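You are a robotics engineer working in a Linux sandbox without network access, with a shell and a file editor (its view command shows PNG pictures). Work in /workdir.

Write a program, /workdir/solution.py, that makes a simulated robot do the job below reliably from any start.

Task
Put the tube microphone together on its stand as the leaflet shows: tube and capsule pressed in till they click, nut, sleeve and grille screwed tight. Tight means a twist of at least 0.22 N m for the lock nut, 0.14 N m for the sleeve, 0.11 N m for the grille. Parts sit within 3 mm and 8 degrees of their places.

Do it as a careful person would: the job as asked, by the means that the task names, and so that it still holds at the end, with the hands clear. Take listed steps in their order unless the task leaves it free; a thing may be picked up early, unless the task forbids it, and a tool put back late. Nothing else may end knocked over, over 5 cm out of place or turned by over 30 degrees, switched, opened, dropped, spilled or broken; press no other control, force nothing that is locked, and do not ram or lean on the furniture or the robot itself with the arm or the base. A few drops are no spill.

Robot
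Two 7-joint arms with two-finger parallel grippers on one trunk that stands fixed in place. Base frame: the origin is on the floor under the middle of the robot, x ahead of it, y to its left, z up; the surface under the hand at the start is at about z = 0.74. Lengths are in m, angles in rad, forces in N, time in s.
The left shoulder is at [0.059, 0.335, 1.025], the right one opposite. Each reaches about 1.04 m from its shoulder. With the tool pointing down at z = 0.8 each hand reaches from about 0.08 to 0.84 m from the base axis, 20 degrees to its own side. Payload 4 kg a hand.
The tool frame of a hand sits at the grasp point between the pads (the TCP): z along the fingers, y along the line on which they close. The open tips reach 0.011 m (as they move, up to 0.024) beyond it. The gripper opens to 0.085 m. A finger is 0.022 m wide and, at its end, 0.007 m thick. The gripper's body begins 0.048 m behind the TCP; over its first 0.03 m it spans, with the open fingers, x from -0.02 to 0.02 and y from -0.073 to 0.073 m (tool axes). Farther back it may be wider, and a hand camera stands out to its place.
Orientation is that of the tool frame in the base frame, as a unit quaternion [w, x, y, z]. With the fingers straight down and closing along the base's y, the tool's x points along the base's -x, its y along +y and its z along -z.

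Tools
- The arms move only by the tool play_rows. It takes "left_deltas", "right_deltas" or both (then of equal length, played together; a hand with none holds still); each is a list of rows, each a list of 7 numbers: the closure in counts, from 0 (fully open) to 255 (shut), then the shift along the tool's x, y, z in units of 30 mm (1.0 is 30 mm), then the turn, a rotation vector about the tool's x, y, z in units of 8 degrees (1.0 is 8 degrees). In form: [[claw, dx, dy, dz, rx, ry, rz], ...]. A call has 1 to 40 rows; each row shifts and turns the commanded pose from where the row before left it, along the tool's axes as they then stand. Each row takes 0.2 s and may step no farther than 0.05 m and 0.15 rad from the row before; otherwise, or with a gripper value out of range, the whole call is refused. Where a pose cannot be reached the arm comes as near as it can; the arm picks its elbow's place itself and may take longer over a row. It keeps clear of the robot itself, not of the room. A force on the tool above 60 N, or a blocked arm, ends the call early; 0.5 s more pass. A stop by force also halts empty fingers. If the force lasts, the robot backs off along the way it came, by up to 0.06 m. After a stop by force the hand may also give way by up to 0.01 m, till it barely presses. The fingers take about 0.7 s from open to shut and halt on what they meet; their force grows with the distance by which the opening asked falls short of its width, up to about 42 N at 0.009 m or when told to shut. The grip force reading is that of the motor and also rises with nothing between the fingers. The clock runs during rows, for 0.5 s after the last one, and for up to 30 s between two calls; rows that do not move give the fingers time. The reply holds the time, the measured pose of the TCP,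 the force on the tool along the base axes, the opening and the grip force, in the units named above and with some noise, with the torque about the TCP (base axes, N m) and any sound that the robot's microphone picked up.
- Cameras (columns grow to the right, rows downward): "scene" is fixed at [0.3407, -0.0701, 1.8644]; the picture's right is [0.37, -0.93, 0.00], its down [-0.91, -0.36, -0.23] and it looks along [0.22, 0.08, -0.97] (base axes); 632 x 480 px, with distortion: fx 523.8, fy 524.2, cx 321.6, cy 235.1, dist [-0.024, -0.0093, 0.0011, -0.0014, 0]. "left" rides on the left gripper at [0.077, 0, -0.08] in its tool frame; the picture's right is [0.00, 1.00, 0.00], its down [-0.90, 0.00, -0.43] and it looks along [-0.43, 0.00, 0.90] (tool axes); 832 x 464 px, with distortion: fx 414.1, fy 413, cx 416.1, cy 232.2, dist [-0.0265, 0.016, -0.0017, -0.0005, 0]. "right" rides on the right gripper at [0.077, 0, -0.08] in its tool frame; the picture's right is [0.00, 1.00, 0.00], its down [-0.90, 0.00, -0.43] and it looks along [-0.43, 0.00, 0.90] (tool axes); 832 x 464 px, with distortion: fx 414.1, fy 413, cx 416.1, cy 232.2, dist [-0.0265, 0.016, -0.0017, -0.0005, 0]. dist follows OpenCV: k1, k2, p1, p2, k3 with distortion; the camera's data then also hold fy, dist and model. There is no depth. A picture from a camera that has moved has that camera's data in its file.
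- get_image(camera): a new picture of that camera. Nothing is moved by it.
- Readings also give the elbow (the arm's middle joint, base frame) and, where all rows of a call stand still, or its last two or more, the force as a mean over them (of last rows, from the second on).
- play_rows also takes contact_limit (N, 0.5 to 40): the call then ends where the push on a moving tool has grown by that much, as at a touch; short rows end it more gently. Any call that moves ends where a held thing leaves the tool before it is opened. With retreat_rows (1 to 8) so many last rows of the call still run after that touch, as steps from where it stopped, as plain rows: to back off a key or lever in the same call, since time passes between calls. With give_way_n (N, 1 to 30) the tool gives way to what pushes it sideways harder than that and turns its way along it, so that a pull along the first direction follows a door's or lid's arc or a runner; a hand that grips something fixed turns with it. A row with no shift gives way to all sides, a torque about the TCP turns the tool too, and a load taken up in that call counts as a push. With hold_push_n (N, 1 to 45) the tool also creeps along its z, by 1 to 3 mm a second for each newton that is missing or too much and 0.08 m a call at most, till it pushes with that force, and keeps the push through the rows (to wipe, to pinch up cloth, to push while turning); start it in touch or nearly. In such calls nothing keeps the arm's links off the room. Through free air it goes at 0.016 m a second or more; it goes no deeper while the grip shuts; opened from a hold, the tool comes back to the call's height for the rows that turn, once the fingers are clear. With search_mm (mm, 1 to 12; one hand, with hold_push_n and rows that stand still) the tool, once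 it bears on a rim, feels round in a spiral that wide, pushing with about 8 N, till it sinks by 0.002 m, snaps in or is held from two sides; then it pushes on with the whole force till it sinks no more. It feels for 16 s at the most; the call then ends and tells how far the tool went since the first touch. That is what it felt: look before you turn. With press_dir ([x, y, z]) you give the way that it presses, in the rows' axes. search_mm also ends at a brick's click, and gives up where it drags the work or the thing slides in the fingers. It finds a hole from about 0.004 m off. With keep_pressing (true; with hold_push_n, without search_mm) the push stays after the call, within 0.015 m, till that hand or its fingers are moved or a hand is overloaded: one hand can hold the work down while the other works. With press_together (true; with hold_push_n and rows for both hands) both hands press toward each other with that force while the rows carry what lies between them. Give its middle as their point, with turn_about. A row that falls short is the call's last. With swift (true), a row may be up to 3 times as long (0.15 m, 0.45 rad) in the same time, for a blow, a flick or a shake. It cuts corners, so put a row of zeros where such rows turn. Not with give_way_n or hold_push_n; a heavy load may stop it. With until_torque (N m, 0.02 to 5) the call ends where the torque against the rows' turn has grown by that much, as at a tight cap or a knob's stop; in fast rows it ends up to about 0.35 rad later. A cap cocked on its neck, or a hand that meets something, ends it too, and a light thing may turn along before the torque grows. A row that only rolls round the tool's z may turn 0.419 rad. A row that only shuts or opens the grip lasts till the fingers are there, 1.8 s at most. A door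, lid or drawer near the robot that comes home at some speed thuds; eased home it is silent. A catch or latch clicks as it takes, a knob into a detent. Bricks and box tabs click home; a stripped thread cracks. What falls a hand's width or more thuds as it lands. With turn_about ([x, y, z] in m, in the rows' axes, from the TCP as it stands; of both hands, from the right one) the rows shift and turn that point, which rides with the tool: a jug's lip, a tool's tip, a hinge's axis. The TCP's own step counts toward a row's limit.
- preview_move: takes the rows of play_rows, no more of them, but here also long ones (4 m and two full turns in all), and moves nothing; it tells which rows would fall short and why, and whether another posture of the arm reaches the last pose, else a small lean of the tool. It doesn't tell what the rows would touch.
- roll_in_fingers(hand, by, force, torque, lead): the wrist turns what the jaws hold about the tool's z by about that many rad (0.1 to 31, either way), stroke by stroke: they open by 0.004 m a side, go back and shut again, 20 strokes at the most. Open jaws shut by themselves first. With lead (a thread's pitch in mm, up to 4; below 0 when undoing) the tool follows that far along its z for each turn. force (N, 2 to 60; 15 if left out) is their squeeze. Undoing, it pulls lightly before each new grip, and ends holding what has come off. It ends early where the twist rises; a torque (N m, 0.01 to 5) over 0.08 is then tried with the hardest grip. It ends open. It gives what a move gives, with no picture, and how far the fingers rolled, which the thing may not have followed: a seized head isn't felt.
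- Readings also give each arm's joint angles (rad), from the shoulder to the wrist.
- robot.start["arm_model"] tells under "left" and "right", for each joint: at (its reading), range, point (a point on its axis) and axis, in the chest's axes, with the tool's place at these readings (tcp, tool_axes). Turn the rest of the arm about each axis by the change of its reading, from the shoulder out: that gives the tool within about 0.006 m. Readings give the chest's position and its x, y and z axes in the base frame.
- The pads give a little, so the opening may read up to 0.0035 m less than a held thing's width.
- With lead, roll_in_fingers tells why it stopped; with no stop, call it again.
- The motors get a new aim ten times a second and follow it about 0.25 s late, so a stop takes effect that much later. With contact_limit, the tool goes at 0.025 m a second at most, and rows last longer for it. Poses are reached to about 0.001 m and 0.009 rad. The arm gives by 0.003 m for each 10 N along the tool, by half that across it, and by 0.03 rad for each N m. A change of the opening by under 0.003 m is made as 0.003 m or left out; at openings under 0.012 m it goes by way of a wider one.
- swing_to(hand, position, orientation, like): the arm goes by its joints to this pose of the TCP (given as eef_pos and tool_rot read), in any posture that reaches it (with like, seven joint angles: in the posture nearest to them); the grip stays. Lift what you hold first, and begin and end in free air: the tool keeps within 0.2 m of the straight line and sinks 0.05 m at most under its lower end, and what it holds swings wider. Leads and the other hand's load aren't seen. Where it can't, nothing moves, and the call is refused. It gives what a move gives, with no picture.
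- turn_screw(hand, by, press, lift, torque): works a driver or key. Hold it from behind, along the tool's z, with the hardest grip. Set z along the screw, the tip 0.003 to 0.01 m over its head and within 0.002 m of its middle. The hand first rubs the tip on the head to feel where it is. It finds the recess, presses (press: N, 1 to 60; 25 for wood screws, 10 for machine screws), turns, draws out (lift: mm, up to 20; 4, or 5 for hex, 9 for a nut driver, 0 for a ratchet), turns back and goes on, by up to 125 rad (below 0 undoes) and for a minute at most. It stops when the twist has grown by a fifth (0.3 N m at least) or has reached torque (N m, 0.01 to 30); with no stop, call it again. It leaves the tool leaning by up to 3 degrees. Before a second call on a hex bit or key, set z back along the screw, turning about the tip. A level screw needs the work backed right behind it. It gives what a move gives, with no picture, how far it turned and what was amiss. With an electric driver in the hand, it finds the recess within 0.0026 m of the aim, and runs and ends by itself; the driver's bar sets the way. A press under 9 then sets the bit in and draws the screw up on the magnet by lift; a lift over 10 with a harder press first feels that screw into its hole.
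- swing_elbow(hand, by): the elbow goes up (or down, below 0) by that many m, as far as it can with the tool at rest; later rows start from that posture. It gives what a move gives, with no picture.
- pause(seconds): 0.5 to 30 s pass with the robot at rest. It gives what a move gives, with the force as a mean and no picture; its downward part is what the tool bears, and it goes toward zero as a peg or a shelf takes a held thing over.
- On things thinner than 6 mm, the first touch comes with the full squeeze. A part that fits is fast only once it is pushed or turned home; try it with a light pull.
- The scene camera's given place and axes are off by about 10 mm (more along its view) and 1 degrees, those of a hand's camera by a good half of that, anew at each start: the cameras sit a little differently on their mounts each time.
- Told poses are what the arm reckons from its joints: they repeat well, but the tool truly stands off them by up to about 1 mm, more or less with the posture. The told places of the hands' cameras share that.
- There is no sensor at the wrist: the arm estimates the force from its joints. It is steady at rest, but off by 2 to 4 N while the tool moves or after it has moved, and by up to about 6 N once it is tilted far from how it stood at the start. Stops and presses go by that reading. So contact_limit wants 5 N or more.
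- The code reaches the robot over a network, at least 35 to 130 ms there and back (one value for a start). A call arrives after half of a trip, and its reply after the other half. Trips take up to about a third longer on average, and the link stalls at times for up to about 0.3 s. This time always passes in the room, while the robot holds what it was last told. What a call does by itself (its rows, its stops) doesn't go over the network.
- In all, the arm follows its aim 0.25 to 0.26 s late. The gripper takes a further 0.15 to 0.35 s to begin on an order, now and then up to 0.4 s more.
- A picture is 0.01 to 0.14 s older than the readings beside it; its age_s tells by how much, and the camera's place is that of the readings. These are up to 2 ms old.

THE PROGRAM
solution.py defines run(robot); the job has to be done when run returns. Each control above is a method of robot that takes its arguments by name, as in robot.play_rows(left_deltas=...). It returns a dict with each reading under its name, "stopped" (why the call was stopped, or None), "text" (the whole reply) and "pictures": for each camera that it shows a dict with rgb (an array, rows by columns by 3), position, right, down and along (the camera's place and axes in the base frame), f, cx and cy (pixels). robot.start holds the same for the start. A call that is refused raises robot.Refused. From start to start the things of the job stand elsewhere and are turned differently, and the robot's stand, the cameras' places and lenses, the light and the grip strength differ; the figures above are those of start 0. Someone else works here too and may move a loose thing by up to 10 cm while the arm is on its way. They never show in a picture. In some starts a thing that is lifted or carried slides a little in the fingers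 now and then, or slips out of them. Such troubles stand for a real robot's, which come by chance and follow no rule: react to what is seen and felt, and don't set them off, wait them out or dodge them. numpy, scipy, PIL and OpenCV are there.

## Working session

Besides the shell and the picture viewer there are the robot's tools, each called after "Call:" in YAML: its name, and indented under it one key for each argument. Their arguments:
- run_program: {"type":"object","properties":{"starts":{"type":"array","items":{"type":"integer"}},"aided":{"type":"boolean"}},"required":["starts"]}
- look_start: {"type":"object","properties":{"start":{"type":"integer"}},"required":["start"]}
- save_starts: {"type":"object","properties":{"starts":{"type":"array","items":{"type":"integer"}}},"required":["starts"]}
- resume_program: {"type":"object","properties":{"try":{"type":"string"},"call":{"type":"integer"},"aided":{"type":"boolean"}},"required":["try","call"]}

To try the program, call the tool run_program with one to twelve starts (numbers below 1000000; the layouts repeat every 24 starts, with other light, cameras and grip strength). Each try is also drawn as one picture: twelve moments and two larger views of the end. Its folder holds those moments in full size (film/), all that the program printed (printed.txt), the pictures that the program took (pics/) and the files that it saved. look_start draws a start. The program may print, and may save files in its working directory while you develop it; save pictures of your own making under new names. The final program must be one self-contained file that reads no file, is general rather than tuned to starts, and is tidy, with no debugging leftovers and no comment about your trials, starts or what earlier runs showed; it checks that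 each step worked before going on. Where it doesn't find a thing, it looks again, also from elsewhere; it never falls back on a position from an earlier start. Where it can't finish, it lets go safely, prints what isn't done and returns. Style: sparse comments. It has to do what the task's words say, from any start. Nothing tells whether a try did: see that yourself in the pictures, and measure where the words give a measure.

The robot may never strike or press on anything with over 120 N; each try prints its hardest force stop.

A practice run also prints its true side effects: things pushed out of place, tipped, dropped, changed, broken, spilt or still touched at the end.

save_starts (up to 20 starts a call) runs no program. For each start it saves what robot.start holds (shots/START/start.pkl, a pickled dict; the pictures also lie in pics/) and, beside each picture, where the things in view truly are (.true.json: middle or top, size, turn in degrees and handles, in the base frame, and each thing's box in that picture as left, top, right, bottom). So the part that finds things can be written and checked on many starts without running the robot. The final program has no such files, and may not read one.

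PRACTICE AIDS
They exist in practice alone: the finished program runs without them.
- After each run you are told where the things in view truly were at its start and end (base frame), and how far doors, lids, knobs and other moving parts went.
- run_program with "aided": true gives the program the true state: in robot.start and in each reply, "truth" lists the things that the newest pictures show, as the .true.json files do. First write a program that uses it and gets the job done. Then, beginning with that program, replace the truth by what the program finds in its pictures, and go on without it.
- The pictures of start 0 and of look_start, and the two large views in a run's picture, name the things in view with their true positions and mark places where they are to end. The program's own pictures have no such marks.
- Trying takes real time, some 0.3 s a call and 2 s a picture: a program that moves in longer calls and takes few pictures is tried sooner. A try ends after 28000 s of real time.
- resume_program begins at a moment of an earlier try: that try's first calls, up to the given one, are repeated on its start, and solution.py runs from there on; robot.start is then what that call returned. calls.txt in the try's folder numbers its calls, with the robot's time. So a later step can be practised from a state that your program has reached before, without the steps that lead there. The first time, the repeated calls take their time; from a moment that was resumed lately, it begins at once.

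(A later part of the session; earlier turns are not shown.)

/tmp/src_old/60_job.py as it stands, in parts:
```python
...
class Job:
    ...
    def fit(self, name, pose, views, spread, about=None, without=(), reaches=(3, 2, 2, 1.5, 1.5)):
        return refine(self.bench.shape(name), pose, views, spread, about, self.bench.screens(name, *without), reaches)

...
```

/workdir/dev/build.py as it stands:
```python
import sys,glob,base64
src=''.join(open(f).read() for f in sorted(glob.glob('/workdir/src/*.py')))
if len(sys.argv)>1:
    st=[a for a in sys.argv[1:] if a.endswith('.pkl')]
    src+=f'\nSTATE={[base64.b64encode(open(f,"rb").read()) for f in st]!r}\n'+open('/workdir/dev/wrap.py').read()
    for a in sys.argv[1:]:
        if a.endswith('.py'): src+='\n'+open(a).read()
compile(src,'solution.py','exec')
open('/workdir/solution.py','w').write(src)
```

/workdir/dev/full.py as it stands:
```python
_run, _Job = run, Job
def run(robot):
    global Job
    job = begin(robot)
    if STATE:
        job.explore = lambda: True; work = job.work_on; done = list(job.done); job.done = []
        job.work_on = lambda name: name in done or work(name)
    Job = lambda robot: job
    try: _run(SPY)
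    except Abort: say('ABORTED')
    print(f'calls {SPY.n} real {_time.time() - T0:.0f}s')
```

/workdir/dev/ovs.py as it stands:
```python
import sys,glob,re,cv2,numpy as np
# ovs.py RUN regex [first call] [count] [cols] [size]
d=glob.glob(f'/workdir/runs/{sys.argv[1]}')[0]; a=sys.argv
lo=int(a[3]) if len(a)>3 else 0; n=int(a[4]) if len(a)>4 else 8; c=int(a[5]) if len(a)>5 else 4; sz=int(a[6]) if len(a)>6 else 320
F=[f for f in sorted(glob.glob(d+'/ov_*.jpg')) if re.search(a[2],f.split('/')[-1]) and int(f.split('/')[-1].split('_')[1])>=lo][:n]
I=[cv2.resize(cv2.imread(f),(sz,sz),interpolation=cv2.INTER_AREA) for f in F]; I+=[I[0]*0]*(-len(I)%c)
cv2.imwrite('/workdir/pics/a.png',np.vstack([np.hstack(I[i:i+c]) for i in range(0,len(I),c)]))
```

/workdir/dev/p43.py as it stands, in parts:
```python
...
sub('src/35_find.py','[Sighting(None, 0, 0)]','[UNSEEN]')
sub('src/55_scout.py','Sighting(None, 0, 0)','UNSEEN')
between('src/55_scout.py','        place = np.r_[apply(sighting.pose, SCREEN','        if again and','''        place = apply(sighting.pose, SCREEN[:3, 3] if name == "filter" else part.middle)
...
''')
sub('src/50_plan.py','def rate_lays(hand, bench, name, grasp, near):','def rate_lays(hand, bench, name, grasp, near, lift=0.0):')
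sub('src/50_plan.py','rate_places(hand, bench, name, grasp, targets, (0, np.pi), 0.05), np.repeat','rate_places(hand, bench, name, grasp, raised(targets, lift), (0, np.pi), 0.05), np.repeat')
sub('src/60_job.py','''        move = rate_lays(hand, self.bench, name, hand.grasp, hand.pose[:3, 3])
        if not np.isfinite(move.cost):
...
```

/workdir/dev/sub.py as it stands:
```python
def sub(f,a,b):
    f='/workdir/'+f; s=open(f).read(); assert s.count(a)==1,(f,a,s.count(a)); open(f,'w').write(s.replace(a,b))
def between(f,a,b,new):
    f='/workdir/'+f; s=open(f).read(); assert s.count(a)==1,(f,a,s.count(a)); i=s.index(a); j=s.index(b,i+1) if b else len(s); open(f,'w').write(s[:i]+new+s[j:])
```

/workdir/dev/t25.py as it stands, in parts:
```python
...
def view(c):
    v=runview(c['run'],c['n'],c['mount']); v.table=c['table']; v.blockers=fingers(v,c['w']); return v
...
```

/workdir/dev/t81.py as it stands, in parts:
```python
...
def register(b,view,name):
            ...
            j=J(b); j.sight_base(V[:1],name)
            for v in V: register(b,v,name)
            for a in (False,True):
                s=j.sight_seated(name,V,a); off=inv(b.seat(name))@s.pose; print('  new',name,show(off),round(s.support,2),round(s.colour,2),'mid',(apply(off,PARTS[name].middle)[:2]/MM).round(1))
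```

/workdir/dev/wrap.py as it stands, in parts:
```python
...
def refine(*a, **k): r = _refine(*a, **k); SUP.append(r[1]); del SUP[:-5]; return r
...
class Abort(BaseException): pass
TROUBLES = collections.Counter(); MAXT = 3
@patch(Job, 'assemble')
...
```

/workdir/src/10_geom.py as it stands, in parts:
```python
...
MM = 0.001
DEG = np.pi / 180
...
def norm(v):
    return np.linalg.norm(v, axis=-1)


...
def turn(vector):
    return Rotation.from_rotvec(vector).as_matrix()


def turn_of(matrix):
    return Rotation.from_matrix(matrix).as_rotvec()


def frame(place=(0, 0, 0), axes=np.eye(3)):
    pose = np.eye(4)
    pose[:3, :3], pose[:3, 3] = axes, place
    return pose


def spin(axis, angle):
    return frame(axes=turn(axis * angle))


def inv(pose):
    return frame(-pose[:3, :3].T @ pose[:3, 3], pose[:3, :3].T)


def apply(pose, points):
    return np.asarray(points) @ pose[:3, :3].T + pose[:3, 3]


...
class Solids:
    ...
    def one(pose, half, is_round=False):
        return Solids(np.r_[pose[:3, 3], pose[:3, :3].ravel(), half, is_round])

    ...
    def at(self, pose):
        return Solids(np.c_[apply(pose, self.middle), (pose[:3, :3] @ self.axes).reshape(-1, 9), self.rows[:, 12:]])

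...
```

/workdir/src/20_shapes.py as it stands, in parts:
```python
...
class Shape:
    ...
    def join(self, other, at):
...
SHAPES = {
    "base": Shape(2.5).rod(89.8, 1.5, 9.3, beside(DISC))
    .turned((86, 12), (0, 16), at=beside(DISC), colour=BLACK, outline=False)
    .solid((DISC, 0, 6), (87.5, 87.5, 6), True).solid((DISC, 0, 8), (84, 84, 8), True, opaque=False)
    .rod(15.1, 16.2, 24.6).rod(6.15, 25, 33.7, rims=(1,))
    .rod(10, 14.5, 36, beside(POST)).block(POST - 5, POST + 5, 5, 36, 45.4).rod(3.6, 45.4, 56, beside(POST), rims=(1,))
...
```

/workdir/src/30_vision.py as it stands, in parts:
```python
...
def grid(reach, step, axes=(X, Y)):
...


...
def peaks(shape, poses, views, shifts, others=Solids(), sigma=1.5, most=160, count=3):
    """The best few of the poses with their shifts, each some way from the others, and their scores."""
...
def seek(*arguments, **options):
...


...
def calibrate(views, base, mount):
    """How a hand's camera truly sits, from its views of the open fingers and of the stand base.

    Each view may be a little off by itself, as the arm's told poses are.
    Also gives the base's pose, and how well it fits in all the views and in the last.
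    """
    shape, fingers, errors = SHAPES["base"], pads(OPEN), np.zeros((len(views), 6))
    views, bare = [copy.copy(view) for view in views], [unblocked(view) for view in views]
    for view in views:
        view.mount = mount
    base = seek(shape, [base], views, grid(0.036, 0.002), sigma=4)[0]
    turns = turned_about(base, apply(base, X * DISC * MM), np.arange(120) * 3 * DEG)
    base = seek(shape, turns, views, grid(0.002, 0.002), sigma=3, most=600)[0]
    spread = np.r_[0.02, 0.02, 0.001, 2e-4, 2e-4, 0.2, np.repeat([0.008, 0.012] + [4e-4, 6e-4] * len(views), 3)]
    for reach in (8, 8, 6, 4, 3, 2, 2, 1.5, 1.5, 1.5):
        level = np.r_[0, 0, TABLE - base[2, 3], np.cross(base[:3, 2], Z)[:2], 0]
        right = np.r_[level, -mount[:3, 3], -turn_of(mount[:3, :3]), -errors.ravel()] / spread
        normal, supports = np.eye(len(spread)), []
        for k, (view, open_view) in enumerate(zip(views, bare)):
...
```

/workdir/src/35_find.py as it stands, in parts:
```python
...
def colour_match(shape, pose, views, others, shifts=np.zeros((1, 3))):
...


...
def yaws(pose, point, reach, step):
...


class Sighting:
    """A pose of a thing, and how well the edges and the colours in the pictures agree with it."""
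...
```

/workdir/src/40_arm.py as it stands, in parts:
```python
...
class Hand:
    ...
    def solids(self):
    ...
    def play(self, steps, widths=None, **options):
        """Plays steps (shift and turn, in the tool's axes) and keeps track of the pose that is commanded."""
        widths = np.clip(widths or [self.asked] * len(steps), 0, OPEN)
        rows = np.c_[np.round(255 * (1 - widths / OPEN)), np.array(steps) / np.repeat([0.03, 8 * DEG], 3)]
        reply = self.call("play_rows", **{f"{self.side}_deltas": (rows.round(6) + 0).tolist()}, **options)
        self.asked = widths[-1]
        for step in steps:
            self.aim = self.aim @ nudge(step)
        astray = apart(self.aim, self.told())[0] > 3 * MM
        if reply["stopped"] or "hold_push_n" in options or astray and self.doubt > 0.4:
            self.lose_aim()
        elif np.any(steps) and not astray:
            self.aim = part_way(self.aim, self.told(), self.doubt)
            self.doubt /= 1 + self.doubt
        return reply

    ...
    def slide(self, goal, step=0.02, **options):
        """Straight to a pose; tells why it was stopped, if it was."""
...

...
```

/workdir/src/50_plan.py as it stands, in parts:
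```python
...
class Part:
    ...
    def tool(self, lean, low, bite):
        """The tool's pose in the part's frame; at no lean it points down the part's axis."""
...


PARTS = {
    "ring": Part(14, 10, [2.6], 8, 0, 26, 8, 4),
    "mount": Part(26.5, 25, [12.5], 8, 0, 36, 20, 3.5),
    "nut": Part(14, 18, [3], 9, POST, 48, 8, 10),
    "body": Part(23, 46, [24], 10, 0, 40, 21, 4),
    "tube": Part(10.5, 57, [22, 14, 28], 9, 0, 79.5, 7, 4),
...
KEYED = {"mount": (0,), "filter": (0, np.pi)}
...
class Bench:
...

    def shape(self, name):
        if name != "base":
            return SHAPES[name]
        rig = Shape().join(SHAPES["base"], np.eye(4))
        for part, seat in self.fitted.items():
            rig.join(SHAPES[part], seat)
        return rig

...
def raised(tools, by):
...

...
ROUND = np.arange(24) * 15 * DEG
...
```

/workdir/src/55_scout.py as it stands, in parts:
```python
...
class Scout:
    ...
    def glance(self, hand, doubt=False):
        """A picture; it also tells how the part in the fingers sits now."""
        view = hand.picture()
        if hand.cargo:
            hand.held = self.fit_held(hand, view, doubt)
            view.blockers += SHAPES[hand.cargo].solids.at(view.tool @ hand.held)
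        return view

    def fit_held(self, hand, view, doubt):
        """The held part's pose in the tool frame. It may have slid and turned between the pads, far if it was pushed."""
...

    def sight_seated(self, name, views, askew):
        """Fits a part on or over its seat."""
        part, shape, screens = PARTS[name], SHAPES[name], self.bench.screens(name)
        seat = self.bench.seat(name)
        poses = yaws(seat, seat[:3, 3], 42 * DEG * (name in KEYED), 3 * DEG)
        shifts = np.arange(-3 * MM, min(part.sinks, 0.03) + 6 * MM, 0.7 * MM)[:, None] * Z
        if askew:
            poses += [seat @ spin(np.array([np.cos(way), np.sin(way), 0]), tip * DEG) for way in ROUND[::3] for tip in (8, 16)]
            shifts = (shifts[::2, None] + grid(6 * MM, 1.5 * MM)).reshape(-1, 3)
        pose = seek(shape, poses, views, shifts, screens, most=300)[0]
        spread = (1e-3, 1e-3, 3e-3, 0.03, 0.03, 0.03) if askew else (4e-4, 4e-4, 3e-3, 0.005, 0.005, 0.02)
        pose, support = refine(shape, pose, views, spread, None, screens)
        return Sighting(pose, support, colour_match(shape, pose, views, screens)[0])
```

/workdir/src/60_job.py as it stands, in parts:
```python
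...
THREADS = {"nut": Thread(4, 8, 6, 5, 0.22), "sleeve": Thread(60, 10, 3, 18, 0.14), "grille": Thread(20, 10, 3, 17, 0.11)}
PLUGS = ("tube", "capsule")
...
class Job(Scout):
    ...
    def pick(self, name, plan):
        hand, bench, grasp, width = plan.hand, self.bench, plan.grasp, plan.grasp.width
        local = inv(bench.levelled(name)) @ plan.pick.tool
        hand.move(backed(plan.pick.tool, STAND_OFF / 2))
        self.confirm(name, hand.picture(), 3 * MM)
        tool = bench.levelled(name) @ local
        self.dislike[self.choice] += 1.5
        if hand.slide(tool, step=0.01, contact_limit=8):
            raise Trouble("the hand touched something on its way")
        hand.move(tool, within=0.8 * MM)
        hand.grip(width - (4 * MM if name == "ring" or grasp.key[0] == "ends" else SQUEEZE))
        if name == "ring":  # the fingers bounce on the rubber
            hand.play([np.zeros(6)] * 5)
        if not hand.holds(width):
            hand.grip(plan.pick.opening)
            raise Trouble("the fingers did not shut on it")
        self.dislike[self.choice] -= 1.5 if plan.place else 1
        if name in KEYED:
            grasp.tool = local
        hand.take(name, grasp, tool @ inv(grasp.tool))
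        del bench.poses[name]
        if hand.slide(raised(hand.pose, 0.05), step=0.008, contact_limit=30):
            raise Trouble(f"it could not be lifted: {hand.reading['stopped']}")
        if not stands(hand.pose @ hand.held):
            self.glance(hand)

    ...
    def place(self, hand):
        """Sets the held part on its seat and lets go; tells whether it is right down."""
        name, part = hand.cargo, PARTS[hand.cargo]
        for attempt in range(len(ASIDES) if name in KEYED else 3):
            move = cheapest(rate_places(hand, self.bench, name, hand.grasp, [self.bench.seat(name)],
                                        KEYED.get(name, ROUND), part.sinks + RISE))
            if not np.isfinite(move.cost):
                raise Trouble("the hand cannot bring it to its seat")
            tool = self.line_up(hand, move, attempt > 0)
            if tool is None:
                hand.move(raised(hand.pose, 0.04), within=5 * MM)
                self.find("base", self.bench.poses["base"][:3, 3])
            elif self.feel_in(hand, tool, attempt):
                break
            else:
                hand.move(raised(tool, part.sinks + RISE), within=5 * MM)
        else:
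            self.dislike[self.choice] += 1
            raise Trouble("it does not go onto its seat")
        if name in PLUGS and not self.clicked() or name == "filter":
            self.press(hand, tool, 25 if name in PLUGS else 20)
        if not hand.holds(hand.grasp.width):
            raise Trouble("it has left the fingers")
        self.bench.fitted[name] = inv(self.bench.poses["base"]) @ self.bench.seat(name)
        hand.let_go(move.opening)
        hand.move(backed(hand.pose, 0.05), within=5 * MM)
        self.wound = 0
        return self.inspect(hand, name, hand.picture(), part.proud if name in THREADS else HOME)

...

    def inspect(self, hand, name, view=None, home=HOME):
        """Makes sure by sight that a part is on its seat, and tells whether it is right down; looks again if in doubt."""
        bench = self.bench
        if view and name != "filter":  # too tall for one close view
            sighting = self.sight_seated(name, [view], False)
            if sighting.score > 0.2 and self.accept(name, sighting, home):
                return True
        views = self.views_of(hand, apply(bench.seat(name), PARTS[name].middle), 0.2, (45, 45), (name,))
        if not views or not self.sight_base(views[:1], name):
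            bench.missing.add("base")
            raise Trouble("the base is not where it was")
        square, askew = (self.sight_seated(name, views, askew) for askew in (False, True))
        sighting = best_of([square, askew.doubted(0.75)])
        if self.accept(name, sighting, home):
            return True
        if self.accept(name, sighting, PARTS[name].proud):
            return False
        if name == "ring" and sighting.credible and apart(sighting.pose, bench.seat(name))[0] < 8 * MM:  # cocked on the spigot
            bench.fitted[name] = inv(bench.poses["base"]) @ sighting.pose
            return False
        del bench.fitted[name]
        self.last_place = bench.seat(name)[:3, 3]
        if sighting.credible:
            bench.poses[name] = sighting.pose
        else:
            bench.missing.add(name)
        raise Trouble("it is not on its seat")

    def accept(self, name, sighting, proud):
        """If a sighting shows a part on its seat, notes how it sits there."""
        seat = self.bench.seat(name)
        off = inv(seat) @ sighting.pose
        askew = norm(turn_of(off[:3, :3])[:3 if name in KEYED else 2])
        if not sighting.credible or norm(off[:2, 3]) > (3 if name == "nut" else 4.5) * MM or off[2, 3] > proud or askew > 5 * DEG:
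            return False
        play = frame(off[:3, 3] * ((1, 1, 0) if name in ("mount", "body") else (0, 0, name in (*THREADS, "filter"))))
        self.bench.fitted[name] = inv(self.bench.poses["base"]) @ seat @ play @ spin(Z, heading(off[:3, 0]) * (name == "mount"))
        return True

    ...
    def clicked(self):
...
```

```bash
cd /workdir/dev; cat > /tmp/p3.py <<'EOF'
import sys; sys.path.insert(0,'/workdir/dev')
from sub import *
between('src/55_scout.py','    def sight_seated(self',None,'''    def register(self, view, name):
        """Sets a view right by what it shows of the stand and of the parts on it but one."""
        bench = self.bench
        shape, known = bench.shape("base", name), bench.poses["base"]
        screens = bench.screens("base") + SHAPES[name].solids.at(bench.seat(name))
        pose = seek(shape, [known], [view], grid(4 * MM, MM, view.pose[:3, :2].T), screens, 2, 400)[0]
        pose, support = refine(shape, pose, [view], np.repeat([1.5 * MM, 0.004], 3), raised(pose, 0.05), screens, (4, 3, 2, 2, 1.5, 1.5))
        if support > 0.15:
            view.mount = inv(view.told) @ known @ inv(pose) @ view.pose

    def sight_seated(self, name, views, askew):
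        """Fits a part on or over its seat."""
        part, shape, screens = PARTS[name], SHAPES[name], self.bench.screens(name)
        seat = self.bench.seat(name)
        poses = yaws(seat, seat[:3, 3], 42 * DEG * (name == "mount"), 3 * DEG)
        shifts = np.arange(-3 * MM, min(part.sinks, 0.03) + 6 * MM, 0.7 * MM)[:, None] * Z
        spread = (1e-3, 1e-3, 3e-3, 0.03, 0.03, 0.03) if askew else (4e-4, 4e-4, 3e-3, 0.005, 0.005, 0.02)
        if askew:
            poses += [seat @ spin(np.array([np.cos(way), np.sin(way), 0]), tip * DEG) for way in ROUND[::3] for tip in (8, 16)]
            shifts = (shifts[::2, None] + grid(6 * MM, 1.5 * MM)).reshape(-1, 3)
        elif name == "filter":  # its foot has some play in the socket
            poses = [seat @ frame(axes=turn(lean + Z * roll * DEG)) for lean in grid(2.8 * DEG, 0.7 * DEG) for roll in (-3, 0, 3)]
        fits = [refine(shape, pose, views, spread, None, screens) for pose, _ in peaks(shape, poses, views, shifts, screens, most=300)]
        pose, support = max(fits, key=lambda fit: fit[1])
        return Sighting(pose, support, colour_match(shape, pose, views, screens)[0])
''')
sub('src/50_plan.py','''    def shape(self, name):
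''','''    def shape(self, name, without=None):
''')
sub('src/50_plan.py','''            rig.join(SHAPES[part], seat)
''','''            if part != without:
                rig.join(SHAPES[part], seat)
''')
sub('src/60_job.py','''        square, askew = (self.sight_seated''','''        for view in views:
            self.register(view, name)
        square, askew = (self.sight_seated''')
EOF
python3 /tmp/p3.py; sed -i 's/for v in V: register(b,v,name)/for v in V: j.register(v,name)/; s/print(r,n); print(.*$/print(r,n); t0=time.time()/; s/round(s.colour,2),/round(s.colour,2),round(time.time()-t0,1),/' t81.py; python3 t81.py
```

```text
033_start264 329
  new nut [-0.02 -0.02  2.1 ] z=[-0. -0.  1.] hx=0.0 0.03 0.01 0.7 mid [-0. -0.]
  new nut [2.99 0.02 9.48] z=[0.19  0.191 0.963] hx=-1.1 0.05 0.76 0.9 mid [4.7 1.7]
034_start264 221
  new nut [ 0.75 -0.13  0.11] z=[0.001 0.001 1.   ] hx=0.0 0.39 0.97 0.7 mid [ 0.8 -0.1]
  new nut [ 0.79 -0.06  0.03] z=[-0.002 -0.005  1.   ] hx=-0.0 0.37 0.97 1.0 mid [ 0.8 -0.1]
034_start264 600
  new grille [-0.35 -0.39 -0.09] z=[-0.001 -0.003  1.   ] hx=-0.0 0.42 0.89 1.3 mid [-0.4 -0.5]
  new grille [-0.51 -0.24 -0.03] z=[ 0.006 -0.011  1.   ] hx=-0.1 0.44 0.88 1.9 mid [-0.3 -0.6]
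035_start262 591
  new filter [-0.   -0.12 -0.14] z=[ 0.001 -0.011  1.   ] hx=0.5 0.37 0.99 3.3 mid [ 0.1 -1.2]
  new filter [-0.07 -0.72 -0.12] z=[ 0.002 -0.007  1.   ] hx=0.5 0.38 0.98 4.0 mid [ 0.1 -1.4]
037_start336 434
  new grille [-0.03 -0.26  1.03] z=[ 0.002 -0.003  1.   ] hx=-0.1 0.5 0.94 1.3 mid [ 0.  -0.3]
  new grille [-0.14 -0.22  1.04] z=[ 0.007 -0.005  1.   ] hx=-0.2 0.51 0.94 1.9 mid [ 0.1 -0.4]
037_start336 473
  new filter [-0.1  -0.11  6.54] z=[-0.034  0.     0.999] hx=0.1 0.45 0.99 2.8 mid [-3.7 -0.1]
  new filter [-0.73  0.08  6.73] z=[-0.028 -0.002  1.   ] hx=0.5 0.42 0.99 3.5 mid [-3.7 -0.1]
037_start336 496
  new filter [ 0.05 -0.46  6.09] z=[-0.032  0.027  0.999] hx=0.1 0.42 0.99 2.9 mid [-3.4  2.4]
  new filter [-2.97  2.56  6.23] z=[-0.011  0.008  1.   ] hx=0.5 0.36 0.99 3.6 mid [-4.1  3.4]
037_start336 530
  new filter [ 0.31 -0.38 -0.14] z=[ 0.008 -0.012  1.   ] hx=0.8 0.3 0.99 2.8 mid [ 1.2 -1.6]
  new filter [ 1.54 -1.28 -0.48] z=[ 0.    -0.005  1.   ] hx=0.5 0.32 0.99 3.5 mid [ 1.6 -1.8]
037_start355 335
  new filter [ 0.44  0.23 -0.66] z=[-0.014 -0.021  1.   ] hx=-0.5 0.43 0.99 2.8 mid [-1.1 -2. ]
  new filter [ 0.6  -0.36 -0.48] z=[-0.015 -0.017  1.   ] hx=-0.5 0.42 0.99 3.4 mid [-1.  -2.2]
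037_start357 302
  new body [-0.26 -0.59  0.15] z=[-0.    -0.003  1.   ] hx=-0.0 0.45 0.94 0.9 mid [-0.3 -0.7]
  new body [-0.32 -0.68  0.14] z=[ 0.001 -0.001  1.   ] hx=-0.0 0.45 0.94 2.0 mid [-0.3 -0.7]
037_start357 457
  new sleeve [0.61 0.43 2.04] z=[-0.008  0.004  1.   ] hx=0.1 0.26 0.8 1.0 mid [0.3 0.6]
  new sleeve [0.85 0.42 2.48] z=[-0.015  0.001  1.   ] hx=0.1 0.27 0.8 2.3 mid [0.2 0.5]
038_start347 146
  new nut [ 0.15 -0.06  0.26] z=[-0.001 -0.     1.   ] hx=0.0 0.35 0.97 0.6 mid [ 0.1 -0.1]
  new nut [ 0.21 -0.05  0.25] z=[-0.008 -0.     1.   ] hx=0.0 0.35 0.97 0.9 mid [ 0.1 -0.1]
038_start347 318
  new grille [-0.44 -0.4   3.36] z=[ 0.001 -0.001  1.   ] hx=-0.0 0.36 0.91 1.2 mid [-0.4 -0.4]
  new grille [-1.09 -0.96  2.34] z=[0.007 0.006 1.   ] hx=0.0 0.37 0.9 1.8 mid [-0.9 -0.8]
038_start347 386
  new filter [-0.2   0.11  1.22] z=[ 0.003 -0.001  1.   ] hx=0.9 0.26 0.98 3.6 mid [0.2 0. ]
  new filter [-0.25  0.23  0.95] z=[ 0.004 -0.001  1.   ] hx=0.9 0.28 0.98 4.5 mid [0.2 0.1]
038_start347 418
  new filter [-0.09  0.04  1.41] z=[-0.002 -0.     1.   ] hx=-0.2 0.38 0.97 3.4 mid [-0.3  0. ]
  new filter [-0.18  0.42  0.86] z=[-0.001 -0.005  1.   ] hx=-0.2 0.39 0.98 4.2 mid [-0.3 -0.2]
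038_start347 457
  new filter [-0.21 -0.27  1.35] z=[0.016 0.03  0.999] hx=-0.3 0.39 0.98 3.5 mid [1.5 2.9]
  new filter [0.17 1.84 1.22] z=[0.014 0.016 1.   ] hx=-0.3 0.32 0.96 4.4 mid [1.7 3.5]
038_start357 254
  new sleeve [ 0.34  0.08 -0.39] z=[0.001 0.001 1.   ] hx=0.0 0.48 0.83 1.0 mid [0.4 0.1]
  new sleeve [ 0.36  0.08 -0.39] z=[0.001 0.001 1.   ] hx=0.1 0.48 0.83 2.4 mid [0.4 0.1]
038_start357 427
  new filter [ 0.26 -0.02 -0.16] z=[-0.009  0.004  1.   ] hx=-0.2 0.34 0.98 3.3 mid [-0.7  0.4]
  new filter [ 0.08 -0.3   0.51] z=[-0.008  0.006  1.   ] hx=-0.2 0.34 0.98 4.1 mid [-0.8  0.4]
038_start402 325
  new filter [-0.18  0.16 -0.26] z=[-0.     0.003  1.   ] hx=0.1 0.33 0.98 3.2 mid [-0.2  0.5]
  new filter [-0.12  0.42 -0.18] z=[-0.     0.002  1.   ] hx=0.1 0.33 0.98 4.0 mid [-0.2  0.7]
038_start405 359
  new filter [ 0.4  -0.11 -0.59] z=[-0.011  0.003  1.   ] hx=-0.3 0.41 0.99 3.1 mid [-0.7  0.2]
  new filter [ 0.21 -0.2  -0.39] z=[-0.009  0.003  1.   ] hx=-0.0 0.4 0.99 3.9 mid [-0.7  0.1]
038_start410 389
  new filter [0.22 0.04 0.77] z=[-0.024  0.008  1.   ] hx=0.2 0.38 0.99 3.0 mid [-2.3  0.9]
  new filter [-0.12  0.66  0.72] z=[-0.021  0.003  1.   ] hx=0.3 0.36 0.99 3.7 mid [-2.4  1. ]
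038_start413 57
  new ring [-0.12  0.11 -0.23] z=[0.001 0.    1.   ] hx=0.0 0.55 0.98 0.4 mid [-0.1  0.1]
  new ring [-0.17  0.1  -0.23] z=[0.009 0.002 1.   ] hx=0.0 0.56 0.98 0.8 mid [-0.1  0.1]
038_start413 290
  new capsule [-0.14 -0.19 -2.25] z=[-0.001 -0.001  1.   ] hx=-0.0 0.36 0.96 1.2 mid [-0.1 -0.2]
  new capsule [ 0.01 -0.13 -0.73] z=[-0.031 -0.037  0.999] hx=-0.0 0.38 0.93 1.7 mid [-0.4 -0.7]
038_start413 399
  new filter [-0.29  0.11  1.69] z=[ 0.001 -0.001  1.   ] hx=0.0 0.49 0.98 3.3 mid [-0.2  0.1]
  new filter [-0.34  0.14  1.69] z=[ 0.001 -0.001  1.   ] hx=0.0 0.49 0.98 4.0 mid [-0.2  0.1]
```

```bash
cd /workdir; ls runs/038_start347 | grep -E "ov_(36[0-9]|43[0-9]|4[67][0-9])_.*base"; python3 dev/ovs.py 038_start347 'ov_(36[4-9]|43[0-4]|469|47[01])_.*base' 0 8 4 400; grep -h "GONE" runs/03[3-8]*/log.txt -H
```

```text
ov_364_105_base.jpg
ov_367_107_base.jpg
ov_369_109_base.jpg
ov_431_127_base.jpg
ov_434_129_base.jpg
ov_436_131_base.jpg
ov_469_139_base.jpg
ov_471_141_base.jpg
runs/033_start264/log.txt:  base moved [0. 0. 0.] 0.0 sup [0.01 0.01]  GONE
runs/036_start264/log.txt:  base moved [0. 0. 0.] 0.0 sup [0.11 0.  ]  GONE
runs/036_start264/log.txt:  base moved [0. 0. 0.] 0.0 sup [0.17 0.02]  GONE
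runs/037_start357/log.txt:  base moved [0. 0. 0.] 0.0 sup [0.17 0.05]  GONE
runs/038_start347/log.txt:  base moved [0. 0. 0.] 0.0 sup [0.23 0.02]  GONE
```

View /workdir/pics/a.png

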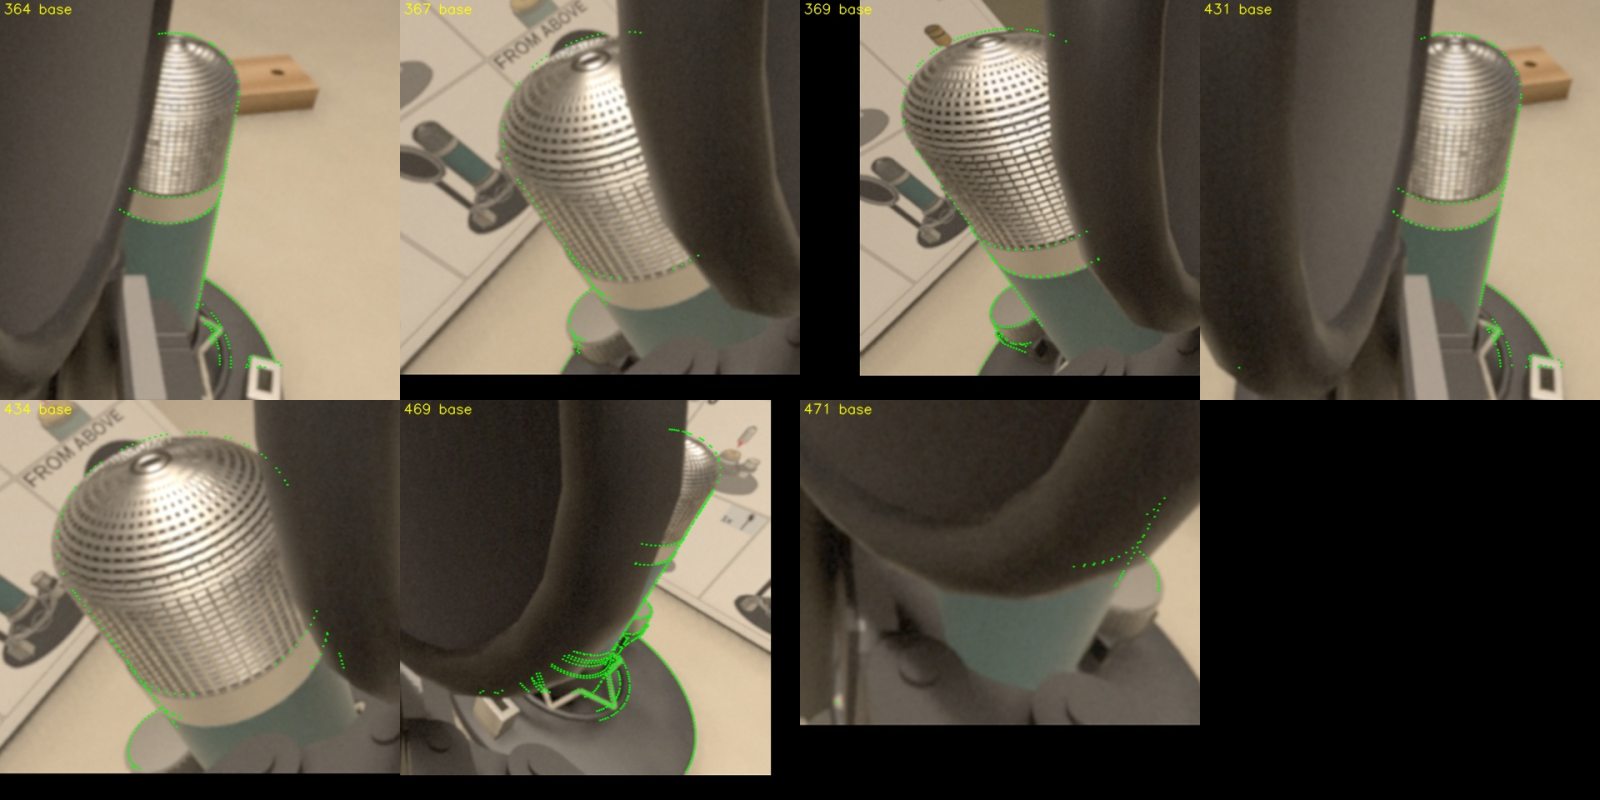

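```bash
cd /workdir/dev; cat > /tmp/p4.py <<'EOF'
import sys; sys.path.insert(0,'/workdir/dev')
from sub import *
sub('src/55_scout.py','''            hand.held = self.fit_held(hand, view, doubt)
            view.blockers += SHAPES[hand.cargo].solids.at(view.tool @ hand.held)
''','''            hand.held, shape = self.fit_held(hand, view, doubt), SHAPES[hand.cargo]
            view.blockers += (shape.hull if hand.cargo == "filter" else shape.solids).at(view.tool @ hand.held)
''')
sub('src/60_job.py','''        if name in PLUGS and not self.clicked() or name == "filter":
''','''        if name == "filter":
            self.stand_upright(hand, tool)
        if name in PLUGS and not self.clicked() or name == "filter":
''')
sub('src/60_job.py','''    def inspect(self, hand, name''','''    def stand_upright(self, hand, tool):
        """The filter leans by as much as the hand had to go aside to find the socket; this turns it back about its foot."""
        foot = hand.pose @ hand.held
        lean = np.cross(hand.pose[:3, 3] - tool[:3, 3], Z) / (hand.pose[2, 3] - foot[2, 3])
        if norm(lean) > 0.5 * DEG:
            hand.slide(frame(foot[:3, 3], turn(0.85 * lean)) @ frame(-foot[:3, 3]) @ hand.pose, step=0.001, contact_limit=12)

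    def inspect(self, hand, name''')
sub('src/60_job.py','''        if self.accept(name, sighting, PARTS[name].proud):
''','''        if name != "filter" and self.accept(name, sighting, PARTS[name].proud):
''')
between('src/60_job.py','        askew = norm(turn_of(off[:3, :3])','        self.bench.fitted[name] = inv(self.bench.poses["base"]) @ seat @ play','''        aside = norm(apply(off, PARTS[name].middle * (name == "filter"))[:2])
        askew = norm(turn_of(off[:3, :3])[:3 if name in KEYED else 2])
        if not sighting.credible or aside > 3 * MM or off[2, 3] > proud or askew > 5 * DEG:
            return False
        play = frame(off[:3, 3] * ((1, 1, 0) if name in ("mount", "body") else (0, 0, name in THREADS)))
''')
EOF
python3 /tmp/p4.py; cd ..; sed -n '/    def stand_upright/,/pressing and screwing/p' src/60_job.py; grep -n "RECOVER" -B12 runs/038_start357/log.txt | grep -v "get_image\|swing_to" | sed -E 's/play_rows //; s/ T=\[[^]]*\]//; s/ +/ /g' | cut -c1-200
```

```text
    def stand_upright(self, hand, tool):
        """The filter leans by as much as the hand had to go aside to find the socket; this turns it back about its foot."""
        foot = hand.pose @ hand.held
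        lean = np.cross(hand.pose[:3, 3] - tool[:3, 3], Z) / (hand.pose[2, 3] - foot[2, 3])
        if norm(lean) > 0.5 * DEG:
            hand.slide(frame(foot[:3, 3], turn(0.85 * lean)) @ frame(-foot[:3, 3]) @ hand.pose, step=0.001, contact_limit=12)

    def inspect(self, hand, name, view=None, home=HOME):
        """Makes sure by sight that a part is on its seat, and tells whether it is right down; looks again if in doubt."""
        bench = self.bench
        if view and name != "filter":  # too tall for one close view
            sighting = self.sight_seated(name, [view], False)
            if sighting.score > 0.2 and self.accept(name, sighting, home):
                return True
        views = self.views_of(hand, apply(bench.seat(name), PARTS[name].middle), 0.2, (45, 45), (name,))
        if not views or not self.sight_base(views[:1], name):
            bench.missing.add("base")
            raise Trouble("the base is not where it was")
        for view in views:
            self.register(view, name)
        square, askew = (self.sight_seated(name, views, askew) for askew in (False, True))
        sighting = best_of([square, askew.doubted(0.75)])
        if self.accept(name, sighting, home):
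            return True
        if name != "filter" and self.accept(name, sighting, PARTS[name].proud):
            return False
        if name == "ring" and sighting.credible and apart(sighting.pose, bench.seat(name))[0] < 8 * MM:  # cocked on the spigot
            bench.fitted[name] = inv(bench.poses["base"]) @ sighting.pose
            return False
        del bench.fitted[name]
        self.last_place = bench.seat(name)[:3, 3]
        if sighting.credible:
            bench.poses[name] = sighting.pose
        else:
            bench.missing.add(name)
        raise Trouble("it is not on its seat")

    def accept(self, name, sighting, proud):
        """If a sighting shows a part on its seat, notes how it sits there."""
        seat = self.bench.seat(name)
        off = inv(seat) @ sighting.pose
        aside = norm(apply(off, PARTS[name].middle * (name == "filter"))[:2])
        askew = norm(turn_of(off[:3, :3])[:3 if name in KEYED else 2])
        if not sighting.credible or aside > 3 * MM or off[2, 3] > proud or askew > 5 * DEG:
            return False
        play = frame(off[:3, 3] * ((1, 1, 0) if name in ("mount", "body") else (0, 0, name in THREADS)))
        self.bench.fitted[name] = inv(self.bench.poses["base"]) @ seat @ play @ spin(Z, heading(off[:3, 0]) * (name == "mount"))
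        return True

    # ------------------------------------------------------------ pressing and screwing
56- hunt ring [646.5 140.4 740.1] z=[0. 0. 1.] hx=-0.0 sup 0.47 col 0.94
57- spot ring [646.5 140.4 740.7] z=[ 0. -0. 1.] hx=-0.0 moved [ 1.6 -2.2 0.1] 0.0 sup 0.51 col 0.94 [0.51]
58- plan ring 0.3 left (20, 0) direct open 52 0s
59-#39 3 rows claw 99 sum [ 0.05 -0.07 1.35 0. 0. 0. ] contact_limit=10 t=139.5 pos=[0.6516, 0.1601, 0.8075] F=[-0.5, 0.4, 1.6] w=0.0524 g=0.0
61- spot ring [645.6 140.9 740.7] z=[ 0. -0. 1.] hx=-0.0 moved [-0.9 0.5 0. ] 0.0 sup 0.61 col 0.94 [0.61]
62-#41 4 rows claw 99 sum [-0.01 0.03 1.33 0. 0. 0. ] contact_limit=8 t=141.8 pos=[0.6471, 0.1473, 0.7692] F=[0.2, 1.0, 1.6] w=0.0524 g=0.0
63-#42 1 rows claw 99 sum [0. 0. 0. 0. 0. 0.] contact_limit=10 t=142.6 pos=[0.6473, 0.1474, 0.7699] F=[0.4, 0.9, 1.6] w=0.0524 g=0.0
64-#43 1 rows claw 183 sum [0. 0. 0. 0. 0. 0.] t=144.6 pos=[0.6474, 0.1473, 0.7702] F=[0.5, 0.7, 1.8] w=0.024 g=20.7
65-#44 5 rows claw 183 sum [0. 0. 0. 0. 0. 0.] t=145.2 pos=[0.6474, 0.1474, 0.7703] F=[0.3, 0.9, 1.3] w=0.0272 g=0.0 | ['stopped in row 2 (left hand): the held thing left the tool; the commanded pose 
66-#45 1 rows claw 99 sum [0. 0. 0. 0. 0. 0.] t=147.0 pos=[0.6474, 0.1474, 0.7703] F=[0.2, 0.8, 1.5] w=0.052 g=0.0
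67: RECOVER the fingers did not shut on it
--
213-#136 pause seconds=0.5 t=423.6
214- == body real 515s
215- plan body 1.3 left (10, 0) direct open 70 1s
216-#137 1 rows claw 45 sum [0. 0. 0. 0. 0. 0.] t=425.7 pos=[0.5409, 0.1009, 0.8662] F=[0.4, -0.4, 1.5] w=0.07 g=0.1
219- hunt body [585.3 404.8 740. ] z=[-0. 0. 1.] hx=-0.0 sup 0.28 col 0.90
220- spot body [585.2 404.8 740.1] z=[-0. -0. 1.] hx=-0.0 moved [ 1.7 0.2 -0.1] 0.0 sup 0.28 col 0.90 [0.28]
221- plan body 0.7 left (10, 0) direct open 70 0s
222-#140 2 rows claw 45 sum [-0.04 0.04 1.33 -0. -0. 0. ] contact_limit=10 t=431.0 pos=[0.5917, 0.3998, 0.8274] F=[0.5, -1.8, 1.7] w=0.07 g=0.0
224- spot body [587.3 405.4 740.1] z=[-0. -0. 1.] hx=-0.0 moved [2.1 0.6 0. ] 0.0 sup 0.00 col 0.02 NO [0.0]
225: RECOVER it is not where it was
--
526- held grille slid [ 0. -0. -0.] turned [-0. -0. 0.] sup [0.39 0.4 ]
527- base moved [0. 0. 0.] 0.0 sup [0.4 0.49 0. ] [ 0.1 0.1 76.8] 
528-#331 1 rows claw 153 sum [-0.29 0. -0.08 0. 0. -0. ] contact_limit=10 t=901.4 pos=[0.48, 0.1003, 0.9517] F=[3.9, 0.1, -0.9] w=0.0456 g=45.1
529-#332 27 rows claw 153 sum [-1.29 0. -0.34 0. 0. 0. ] contact_limit=6 t=906.4 pos=[0.48, 0.0997, 0.9249] F=[3.8, -0.1, 1.2] w=0.0456 g=44.5 | ["stopped in row 23 (right hand): the force on the tool
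530- lowered grille 7.2
532- held grille slid [ 0.1 0. -0.1] turned [-0. -0. 0.] sup [0.41 0.41]
533-#334 9 rows claw 153 sum [-0.43 0.01 -0.09 0.01 -0. 0.03] contact_limit=9 t=908.6 pos=[0.4803, 0.1002, 0.9249] F=[4.1, 0.5, 1.5] w=0.0456 g=44.0 | ["stopped in row 7 (right hand): the force on the
534- lowered grille 7.2
535-#335 3 rows claw 153 sum [0. 0. 0. 0. 0. 0.] hold_push_n=9 press_dir=[-0.964, 0.003, -0.266] search_mm=4 t=925.9 pos=[0.4805, 0.0997, 0.9246] F=[4.7, -0.3, 6.7] w=0.0456 g=44.4 | ['the right tool 
536-#336 4 rows claw 153 sum [ 2.05 -0.01 0.6 -0.07 -0.08 -0. ] contact_limit=10 t=929.0 pos=[0.4801, 0.1006, 0.9844] F=[4.2, 0.4, -2.6] w=0.0456 g=44.9
537: RECOVER it does not go onto its seat
--
672- base moved [ 0.5 -0.5 0.5] -0.16 sup [0.34 0.41] 
673- seated filter [-0. 0.4 -0.1] z=[-0.002 0.006 1. ] hx=0.2 sup 0.31 col 0.98 2 False
674- seated filter [ 0. 0.8 -0.4] z=[-0.003 0.005 1. ] hx=0.3 sup 0.34 col 0.98 2 True
675: RECOVER None
```

```bash
cd /workdir; awk '/== grille/{f=1} /== filter/{f=0} f' runs/038_start357/log.txt | grep -v "^#" | sed -E 's/ +/ /g' | cut -c1-160; grep calibrate runs/038_start357/log.txt; for p in nut sleeve grille tube capsule body mount; do echo $p $(grep -h "lowered $p" runs/03[3-8]*/log.txt | awk '{print $3}' | sort -n | tr '\n' ' '); done
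```

```text
 == grille real 872s
 plan grille 2.3 right (105, 0) direct open 70 1s
 hunt grille [ 748.8 -299.4 763. ] z=[ 0.623 0.782 -0. ] hx=51.9 sup 0.41 col 0.93
 spot grille [ 748.8 -299.4 763. ] z=[ 0.623 0.782 -0. ] hx=53.8 moved [-0.3 -0.8 0. ] 1.3 sup 0.40 col 0.93 [0.4, 0.17]
 plan grille 1.7 right (105, 0) direct open 70 0s
 spot grille [ 749. -299.1 763. ] z=[ 0.624 0.781 -0. ] hx=54.7 moved [0.2 0.3 0. ] 0.1 sup 0.36 col 0.87 [0.36]
 held grille slid [ 0.2 -0.1 -0.6] turned [-0. -0. 0.] sup [0.25 0.41]
REFUSED swing_to {'hand': 'right', 'position': [0.426, -0.002, 0.969], 'orientation': [0.659, -0.339, -0.506, -0.442]} it found no way there; nothing moved
REFUSED swing_to {'hand': 'right', 'position': [0.426, -0.002, 0.969], 'orientation': [0.659, -0.339, -0.506, -0.442]} it found no way there; nothing moved
REFUSED swing_to {'hand': 'right', 'position': [0.466, -0.023, 0.965], 'orientation': [0.621, -0.395, -0.542, -0.406]} it found no way there; nothing moved
 held grille slid [-0.4 -0. 0.2] turned [-0. -0. 0.] sup [0.38 0.4 ]
 base moved [-0.1 -1.7 -0.4] -0.0 sup [0.39 0.43 0. ] [ 0.1 0.1 76.8] 
 held grille slid [-0.1 0. 0. ] turned [-0. -0. 0.] sup [0.37 0.4 ]
 base moved [0. 0. 0.] 0.0 sup [0.4 0.37 0. ] [ 0.1 0.1 76.8] 
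 held grille slid [ 0.1 -0. -0. ] turned [ 0. -0. -0.] sup [0.36 0.39]
 base moved [0. 0. 0.] 0.0 sup [0.39 0.37 0. ] [ 0.1 0.1 76.8] 
 lowered grille 7.2
 held grille slid [ 0.1 0. -0.1] turned [ 0. -0. -0.] sup [0.4 0.2]
 lowered grille 7.1
 held grille slid [-0.1 0. 0.1] turned [ 0. 0. -0.] sup [0.37 0.39]
 base moved [-0.1 -0.7 -0.1] -0.0 sup [0.41 0.45 0. ] [ 0.1 0.1 76.8] 
 held grille slid [-0. -0. -0.] turned [-0. -0. 0.] sup [0.38 0.39]
 base moved [0. 0. 0.] 0.0 sup [0.39 0.4 0. ] [ 0.1 0.1 76.8] 
 held grille slid [ 0. -0. -0.] turned [-0. 0. 0.] sup [0.38 0.4 ]
 base moved [0. 0. 0.] 0.0 sup [0.4 0.4 0. ] [ 0.1 0.1 76.8] 
 lowered grille 6.9
 held grille slid [ 0. 0. -0.1] turned [-0. -0. 0.] sup [0.38 0.21]
 lowered grille 6.9
 held grille slid [-0.1 0. 0.1] turned [ 0. 0. -0.] sup [0.39 0.38]
 base moved [ 0.1 -1.1 -0.2] -0.0 sup [0.41 0.5 0. ] [ 0.1 0.1 76.8] 
 held grille slid [-0. 0. 0.] turned [ 0. -0. -0.] sup [0.39 0.39]
 base moved [0. 0. 0.] 0.0 sup [0.39 0.49 0. ] [ 0.1 0.1 76.8] 
 held grille slid [ 0. -0. -0.] turned [-0. -0. 0.] sup [0.39 0.4 ]
 base moved [0. 0. 0.] 0.0 sup [0.4 0.49 0. ] [ 0.1 0.1 76.8] 
 lowered grille 7.2
 held grille slid [ 0.1 0. -0.1] turned [-0. -0. 0.] sup [0.41 0.41]
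 lowered grille 7.2
 RECOVER it does not go onto its seat
 held grille slid [ 0.3 -0. -0.1] turned [-0. 0.1 0. ] sup [0.46 0.29]
 lowered grille -2.1
 == grille real 1040s
 plan grille 0.9 right (75, 0) direct open 70 0s
 hunt grille [389.8 -53.4 763. ] z=[-1. 0.004 -0. ] hx=124.2 sup 0.60 col 0.96
 spot grille [389.8 -53.4 763. ] z=[-1. 0.003 -0. ] hx=137.2 moved [ 0.8 -3.4 0. ] 0.2 sup 0.61 col 0.96 [0.61, 0.15]
 plan grille 0.4 right (75, 0) direct open 70 0s
 spot grille [390.1 -53.4 763.3] z=[-1. 0.002 -0. ] hx=179.1 moved [ 0.3 -0. 0.2] 0.1 sup 0.55 col 0.84 [0.55]
 held grille slid [ 0.9 -0. -0.6] turned [ 0. -0. 0.] sup [0.47 0.34]
REFUSED swing_to {'hand': 'right', 'position': [0.502, -0.007, 0.958], 'orientation': [-0.166, 0.549, 0.683, 0.453]} it found no way there; nothing moved
REFUSED swing_to {'hand': 'right', 'position': [0.466, 0.007, 0.865], 'orientation': [0.057, 0.351, 0.886, 0.297]} it found no way there; nothing moved
REFUSED swing_to {'hand': 'right', 'position': [0.502, -0.007, 0.958], 'orientation': [-0.166, 0.549, 0.683, 0.453]} it found no way there; nothing moved
 held grille slid [ 0. -0. -0.1] turned [0. 0. 0.] sup [0.28 0.29]
 base moved [-0.5 2.2 -0.1] -0.0 sup [0.41 0.45 0.17] [-0. 0.1 76.8] 
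 held grille slid [-0. -0. 0.] turned [-0. -0. -0.] sup [0.45 0.4 ]
 base moved [-0.1 0.2 -0.2] 0.0 sup [0.4 0.31 0.23] [-0.2 0.2 76.8] 
 held grille slid [-0. 0. -0.] turned [-0. -0. -0.] sup [0.46 0.46]
 base moved [-0. 0.1 -0.1] 0.0 sup [0.41 0.36 0.27] [-0.2 0.3 76.8] 
 lowered grille 3.7
 seated grille [0. 0.1 3.4] z=[0.001 0.002 1. ] hx=-0.0 sup 0.56 col 0.96 1 False
 base moved [-1.1 -0.3 -0.6] 0.0 sup [0.43 0.48] 
 stroke 0 [18.25 0.4 17. 0.6 ] -> 4.89 0
 stroke 0 [13.36 0.4 17. 0.6 ] -> 4.89 0
 stroke 0 [ 8.48 0.4 17. 0.6 ] -> 4.89 0
 stroke 0 [ 3.59 0.4 17. 0.6 ] -> 3.59 0
 stroke 0 [ 1.35 0.05 17. 0.17] -> 0.68 1
 stroke 0 [ 0.5 0.05 17. 0.17] -> 0.06 1
 stroke 0 [ 0.3 0.05 17. 0.7 ] -> 0.3 0
 seated grille [ 1. 0.2 -0.4] z=[0.003 0.002 1. ] hx=0.0 sup 0.44 col 0.86 1 False
  calibrate [ 0.2  2.3 -4.1] [ 0.13 -0.35  0.21] [476.  109.  739.8] z=[0. 0. 1.] hx=-7.5 [0.53 0.72]
  calibrate [ -1.9  -2.6 -11.7] [ 0.05  0.17 -0.11] [476.1 109.7 740.2] z=[-0. -0.  1.] hx=-7.4 [0.54 0.5 ]
  calibrate [ -1.2  -2.6 -11.7] [ 0.01 -0.06  0.02] [477.1 109.4 740.9] z=[ 0. -0.  1.] hx=-7.8 [0.64 0.53]
  calibrate [ 0.6  2.1 -4. ] [ 0.08 -0.56  0.05] [476.7 108.7 739.5] z=[0. 0. 1.] hx=-7.2 [0.57 0.42]
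nut -4.1 -4.0 -3.7 -3.1 -3.0 -2.8 -2.8 -2.7 -2.7 -2.1 6.6 7.0 7.2 7.5 7.6 7.9 8.0 8.0 8.0 8.1 8.2 8.3 8.3 8.3 8.4 8.7 8.9 9.9 10.9
sleeve -3.1 2.8 2.9 3.0 3.0 3.1 3.3 3.3 3.3 3.4 3.5 3.6 4.0 4.0 4.0 8.2 8.2 13.8 14.1 18.3 18.3 20.9 21.0 21.6 21.7 25.5 25.5 26.1 26.1 28.5 28.6 28.7 28.9
grille -3.6 -2.1 2.1 2.5 2.6 2.9 3.0 3.2 3.4 3.6 3.6 3.7 3.7 4.6 5.0 5.8 6.9 6.9 7.1 7.2 7.2 7.2
tube -2.9 -2.3 -1.8 -1.2 -0.7 -0.6 -0.5 -0.5 -0.5 -0.4 -0.3 -0.3 -0.2 -0.2 0.3 0.3 0.6 1.7
capsule -2.7 -2.6 -1.2 -1.2 -0.7 -0.7 -0.4 -0.3 -0.1 0.1 0.2 0.2 0.3 0.9 0.9 4.8 4.8 6.7 6.9 6.9 7.0
body -4.5 -0.2 -0.1 -0.0 0.1 0.1 0.3 0.4 0.5 0.5 0.7 0.7 0.7 0.8 0.9 19.0 19.7 19.9 20.3 20.4 20.8 20.9
mount -3.2 -2.2 0.2 0.5 0.6 0.6 0.7 0.7 0.7 0.8 0.8 0.8 0.9 0.9 0.9 0.9 1.0 1.0 1.0 1.0 1.2 1.3 1.6 5.7 9.8 10.7 11.0 11.1 11.2 11.2 14.1 15.3 18.0 18.9 19.7 20.2 20.3 20.4 20.5 20.6 21.9
```

```bash
cd /workdir/dev; cat > /tmp/p5.py <<'EOF'
import sys; sys.path.insert(0,'/workdir/dev')
from sub import *
sub('src/60_job.py','''        if name == "ring":  # the fingers bounce on the rubber
            hand.play([np.zeros(6)] * 5)
''','''        for _ in range(3 * (name == "ring")):  # the fingers bounce on the rubber
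            if not hand.play([np.zeros(6)] * 5)["stopped"]:
                break
''')
sub('dev/wrap.py','MAXT = 3','MAXT = 6')
EOF
python3 /tmp/p5.py; cd ..; python3 dev/build.py dev/full.py; python3 -c "import solution"
```

```text
(no output)
```

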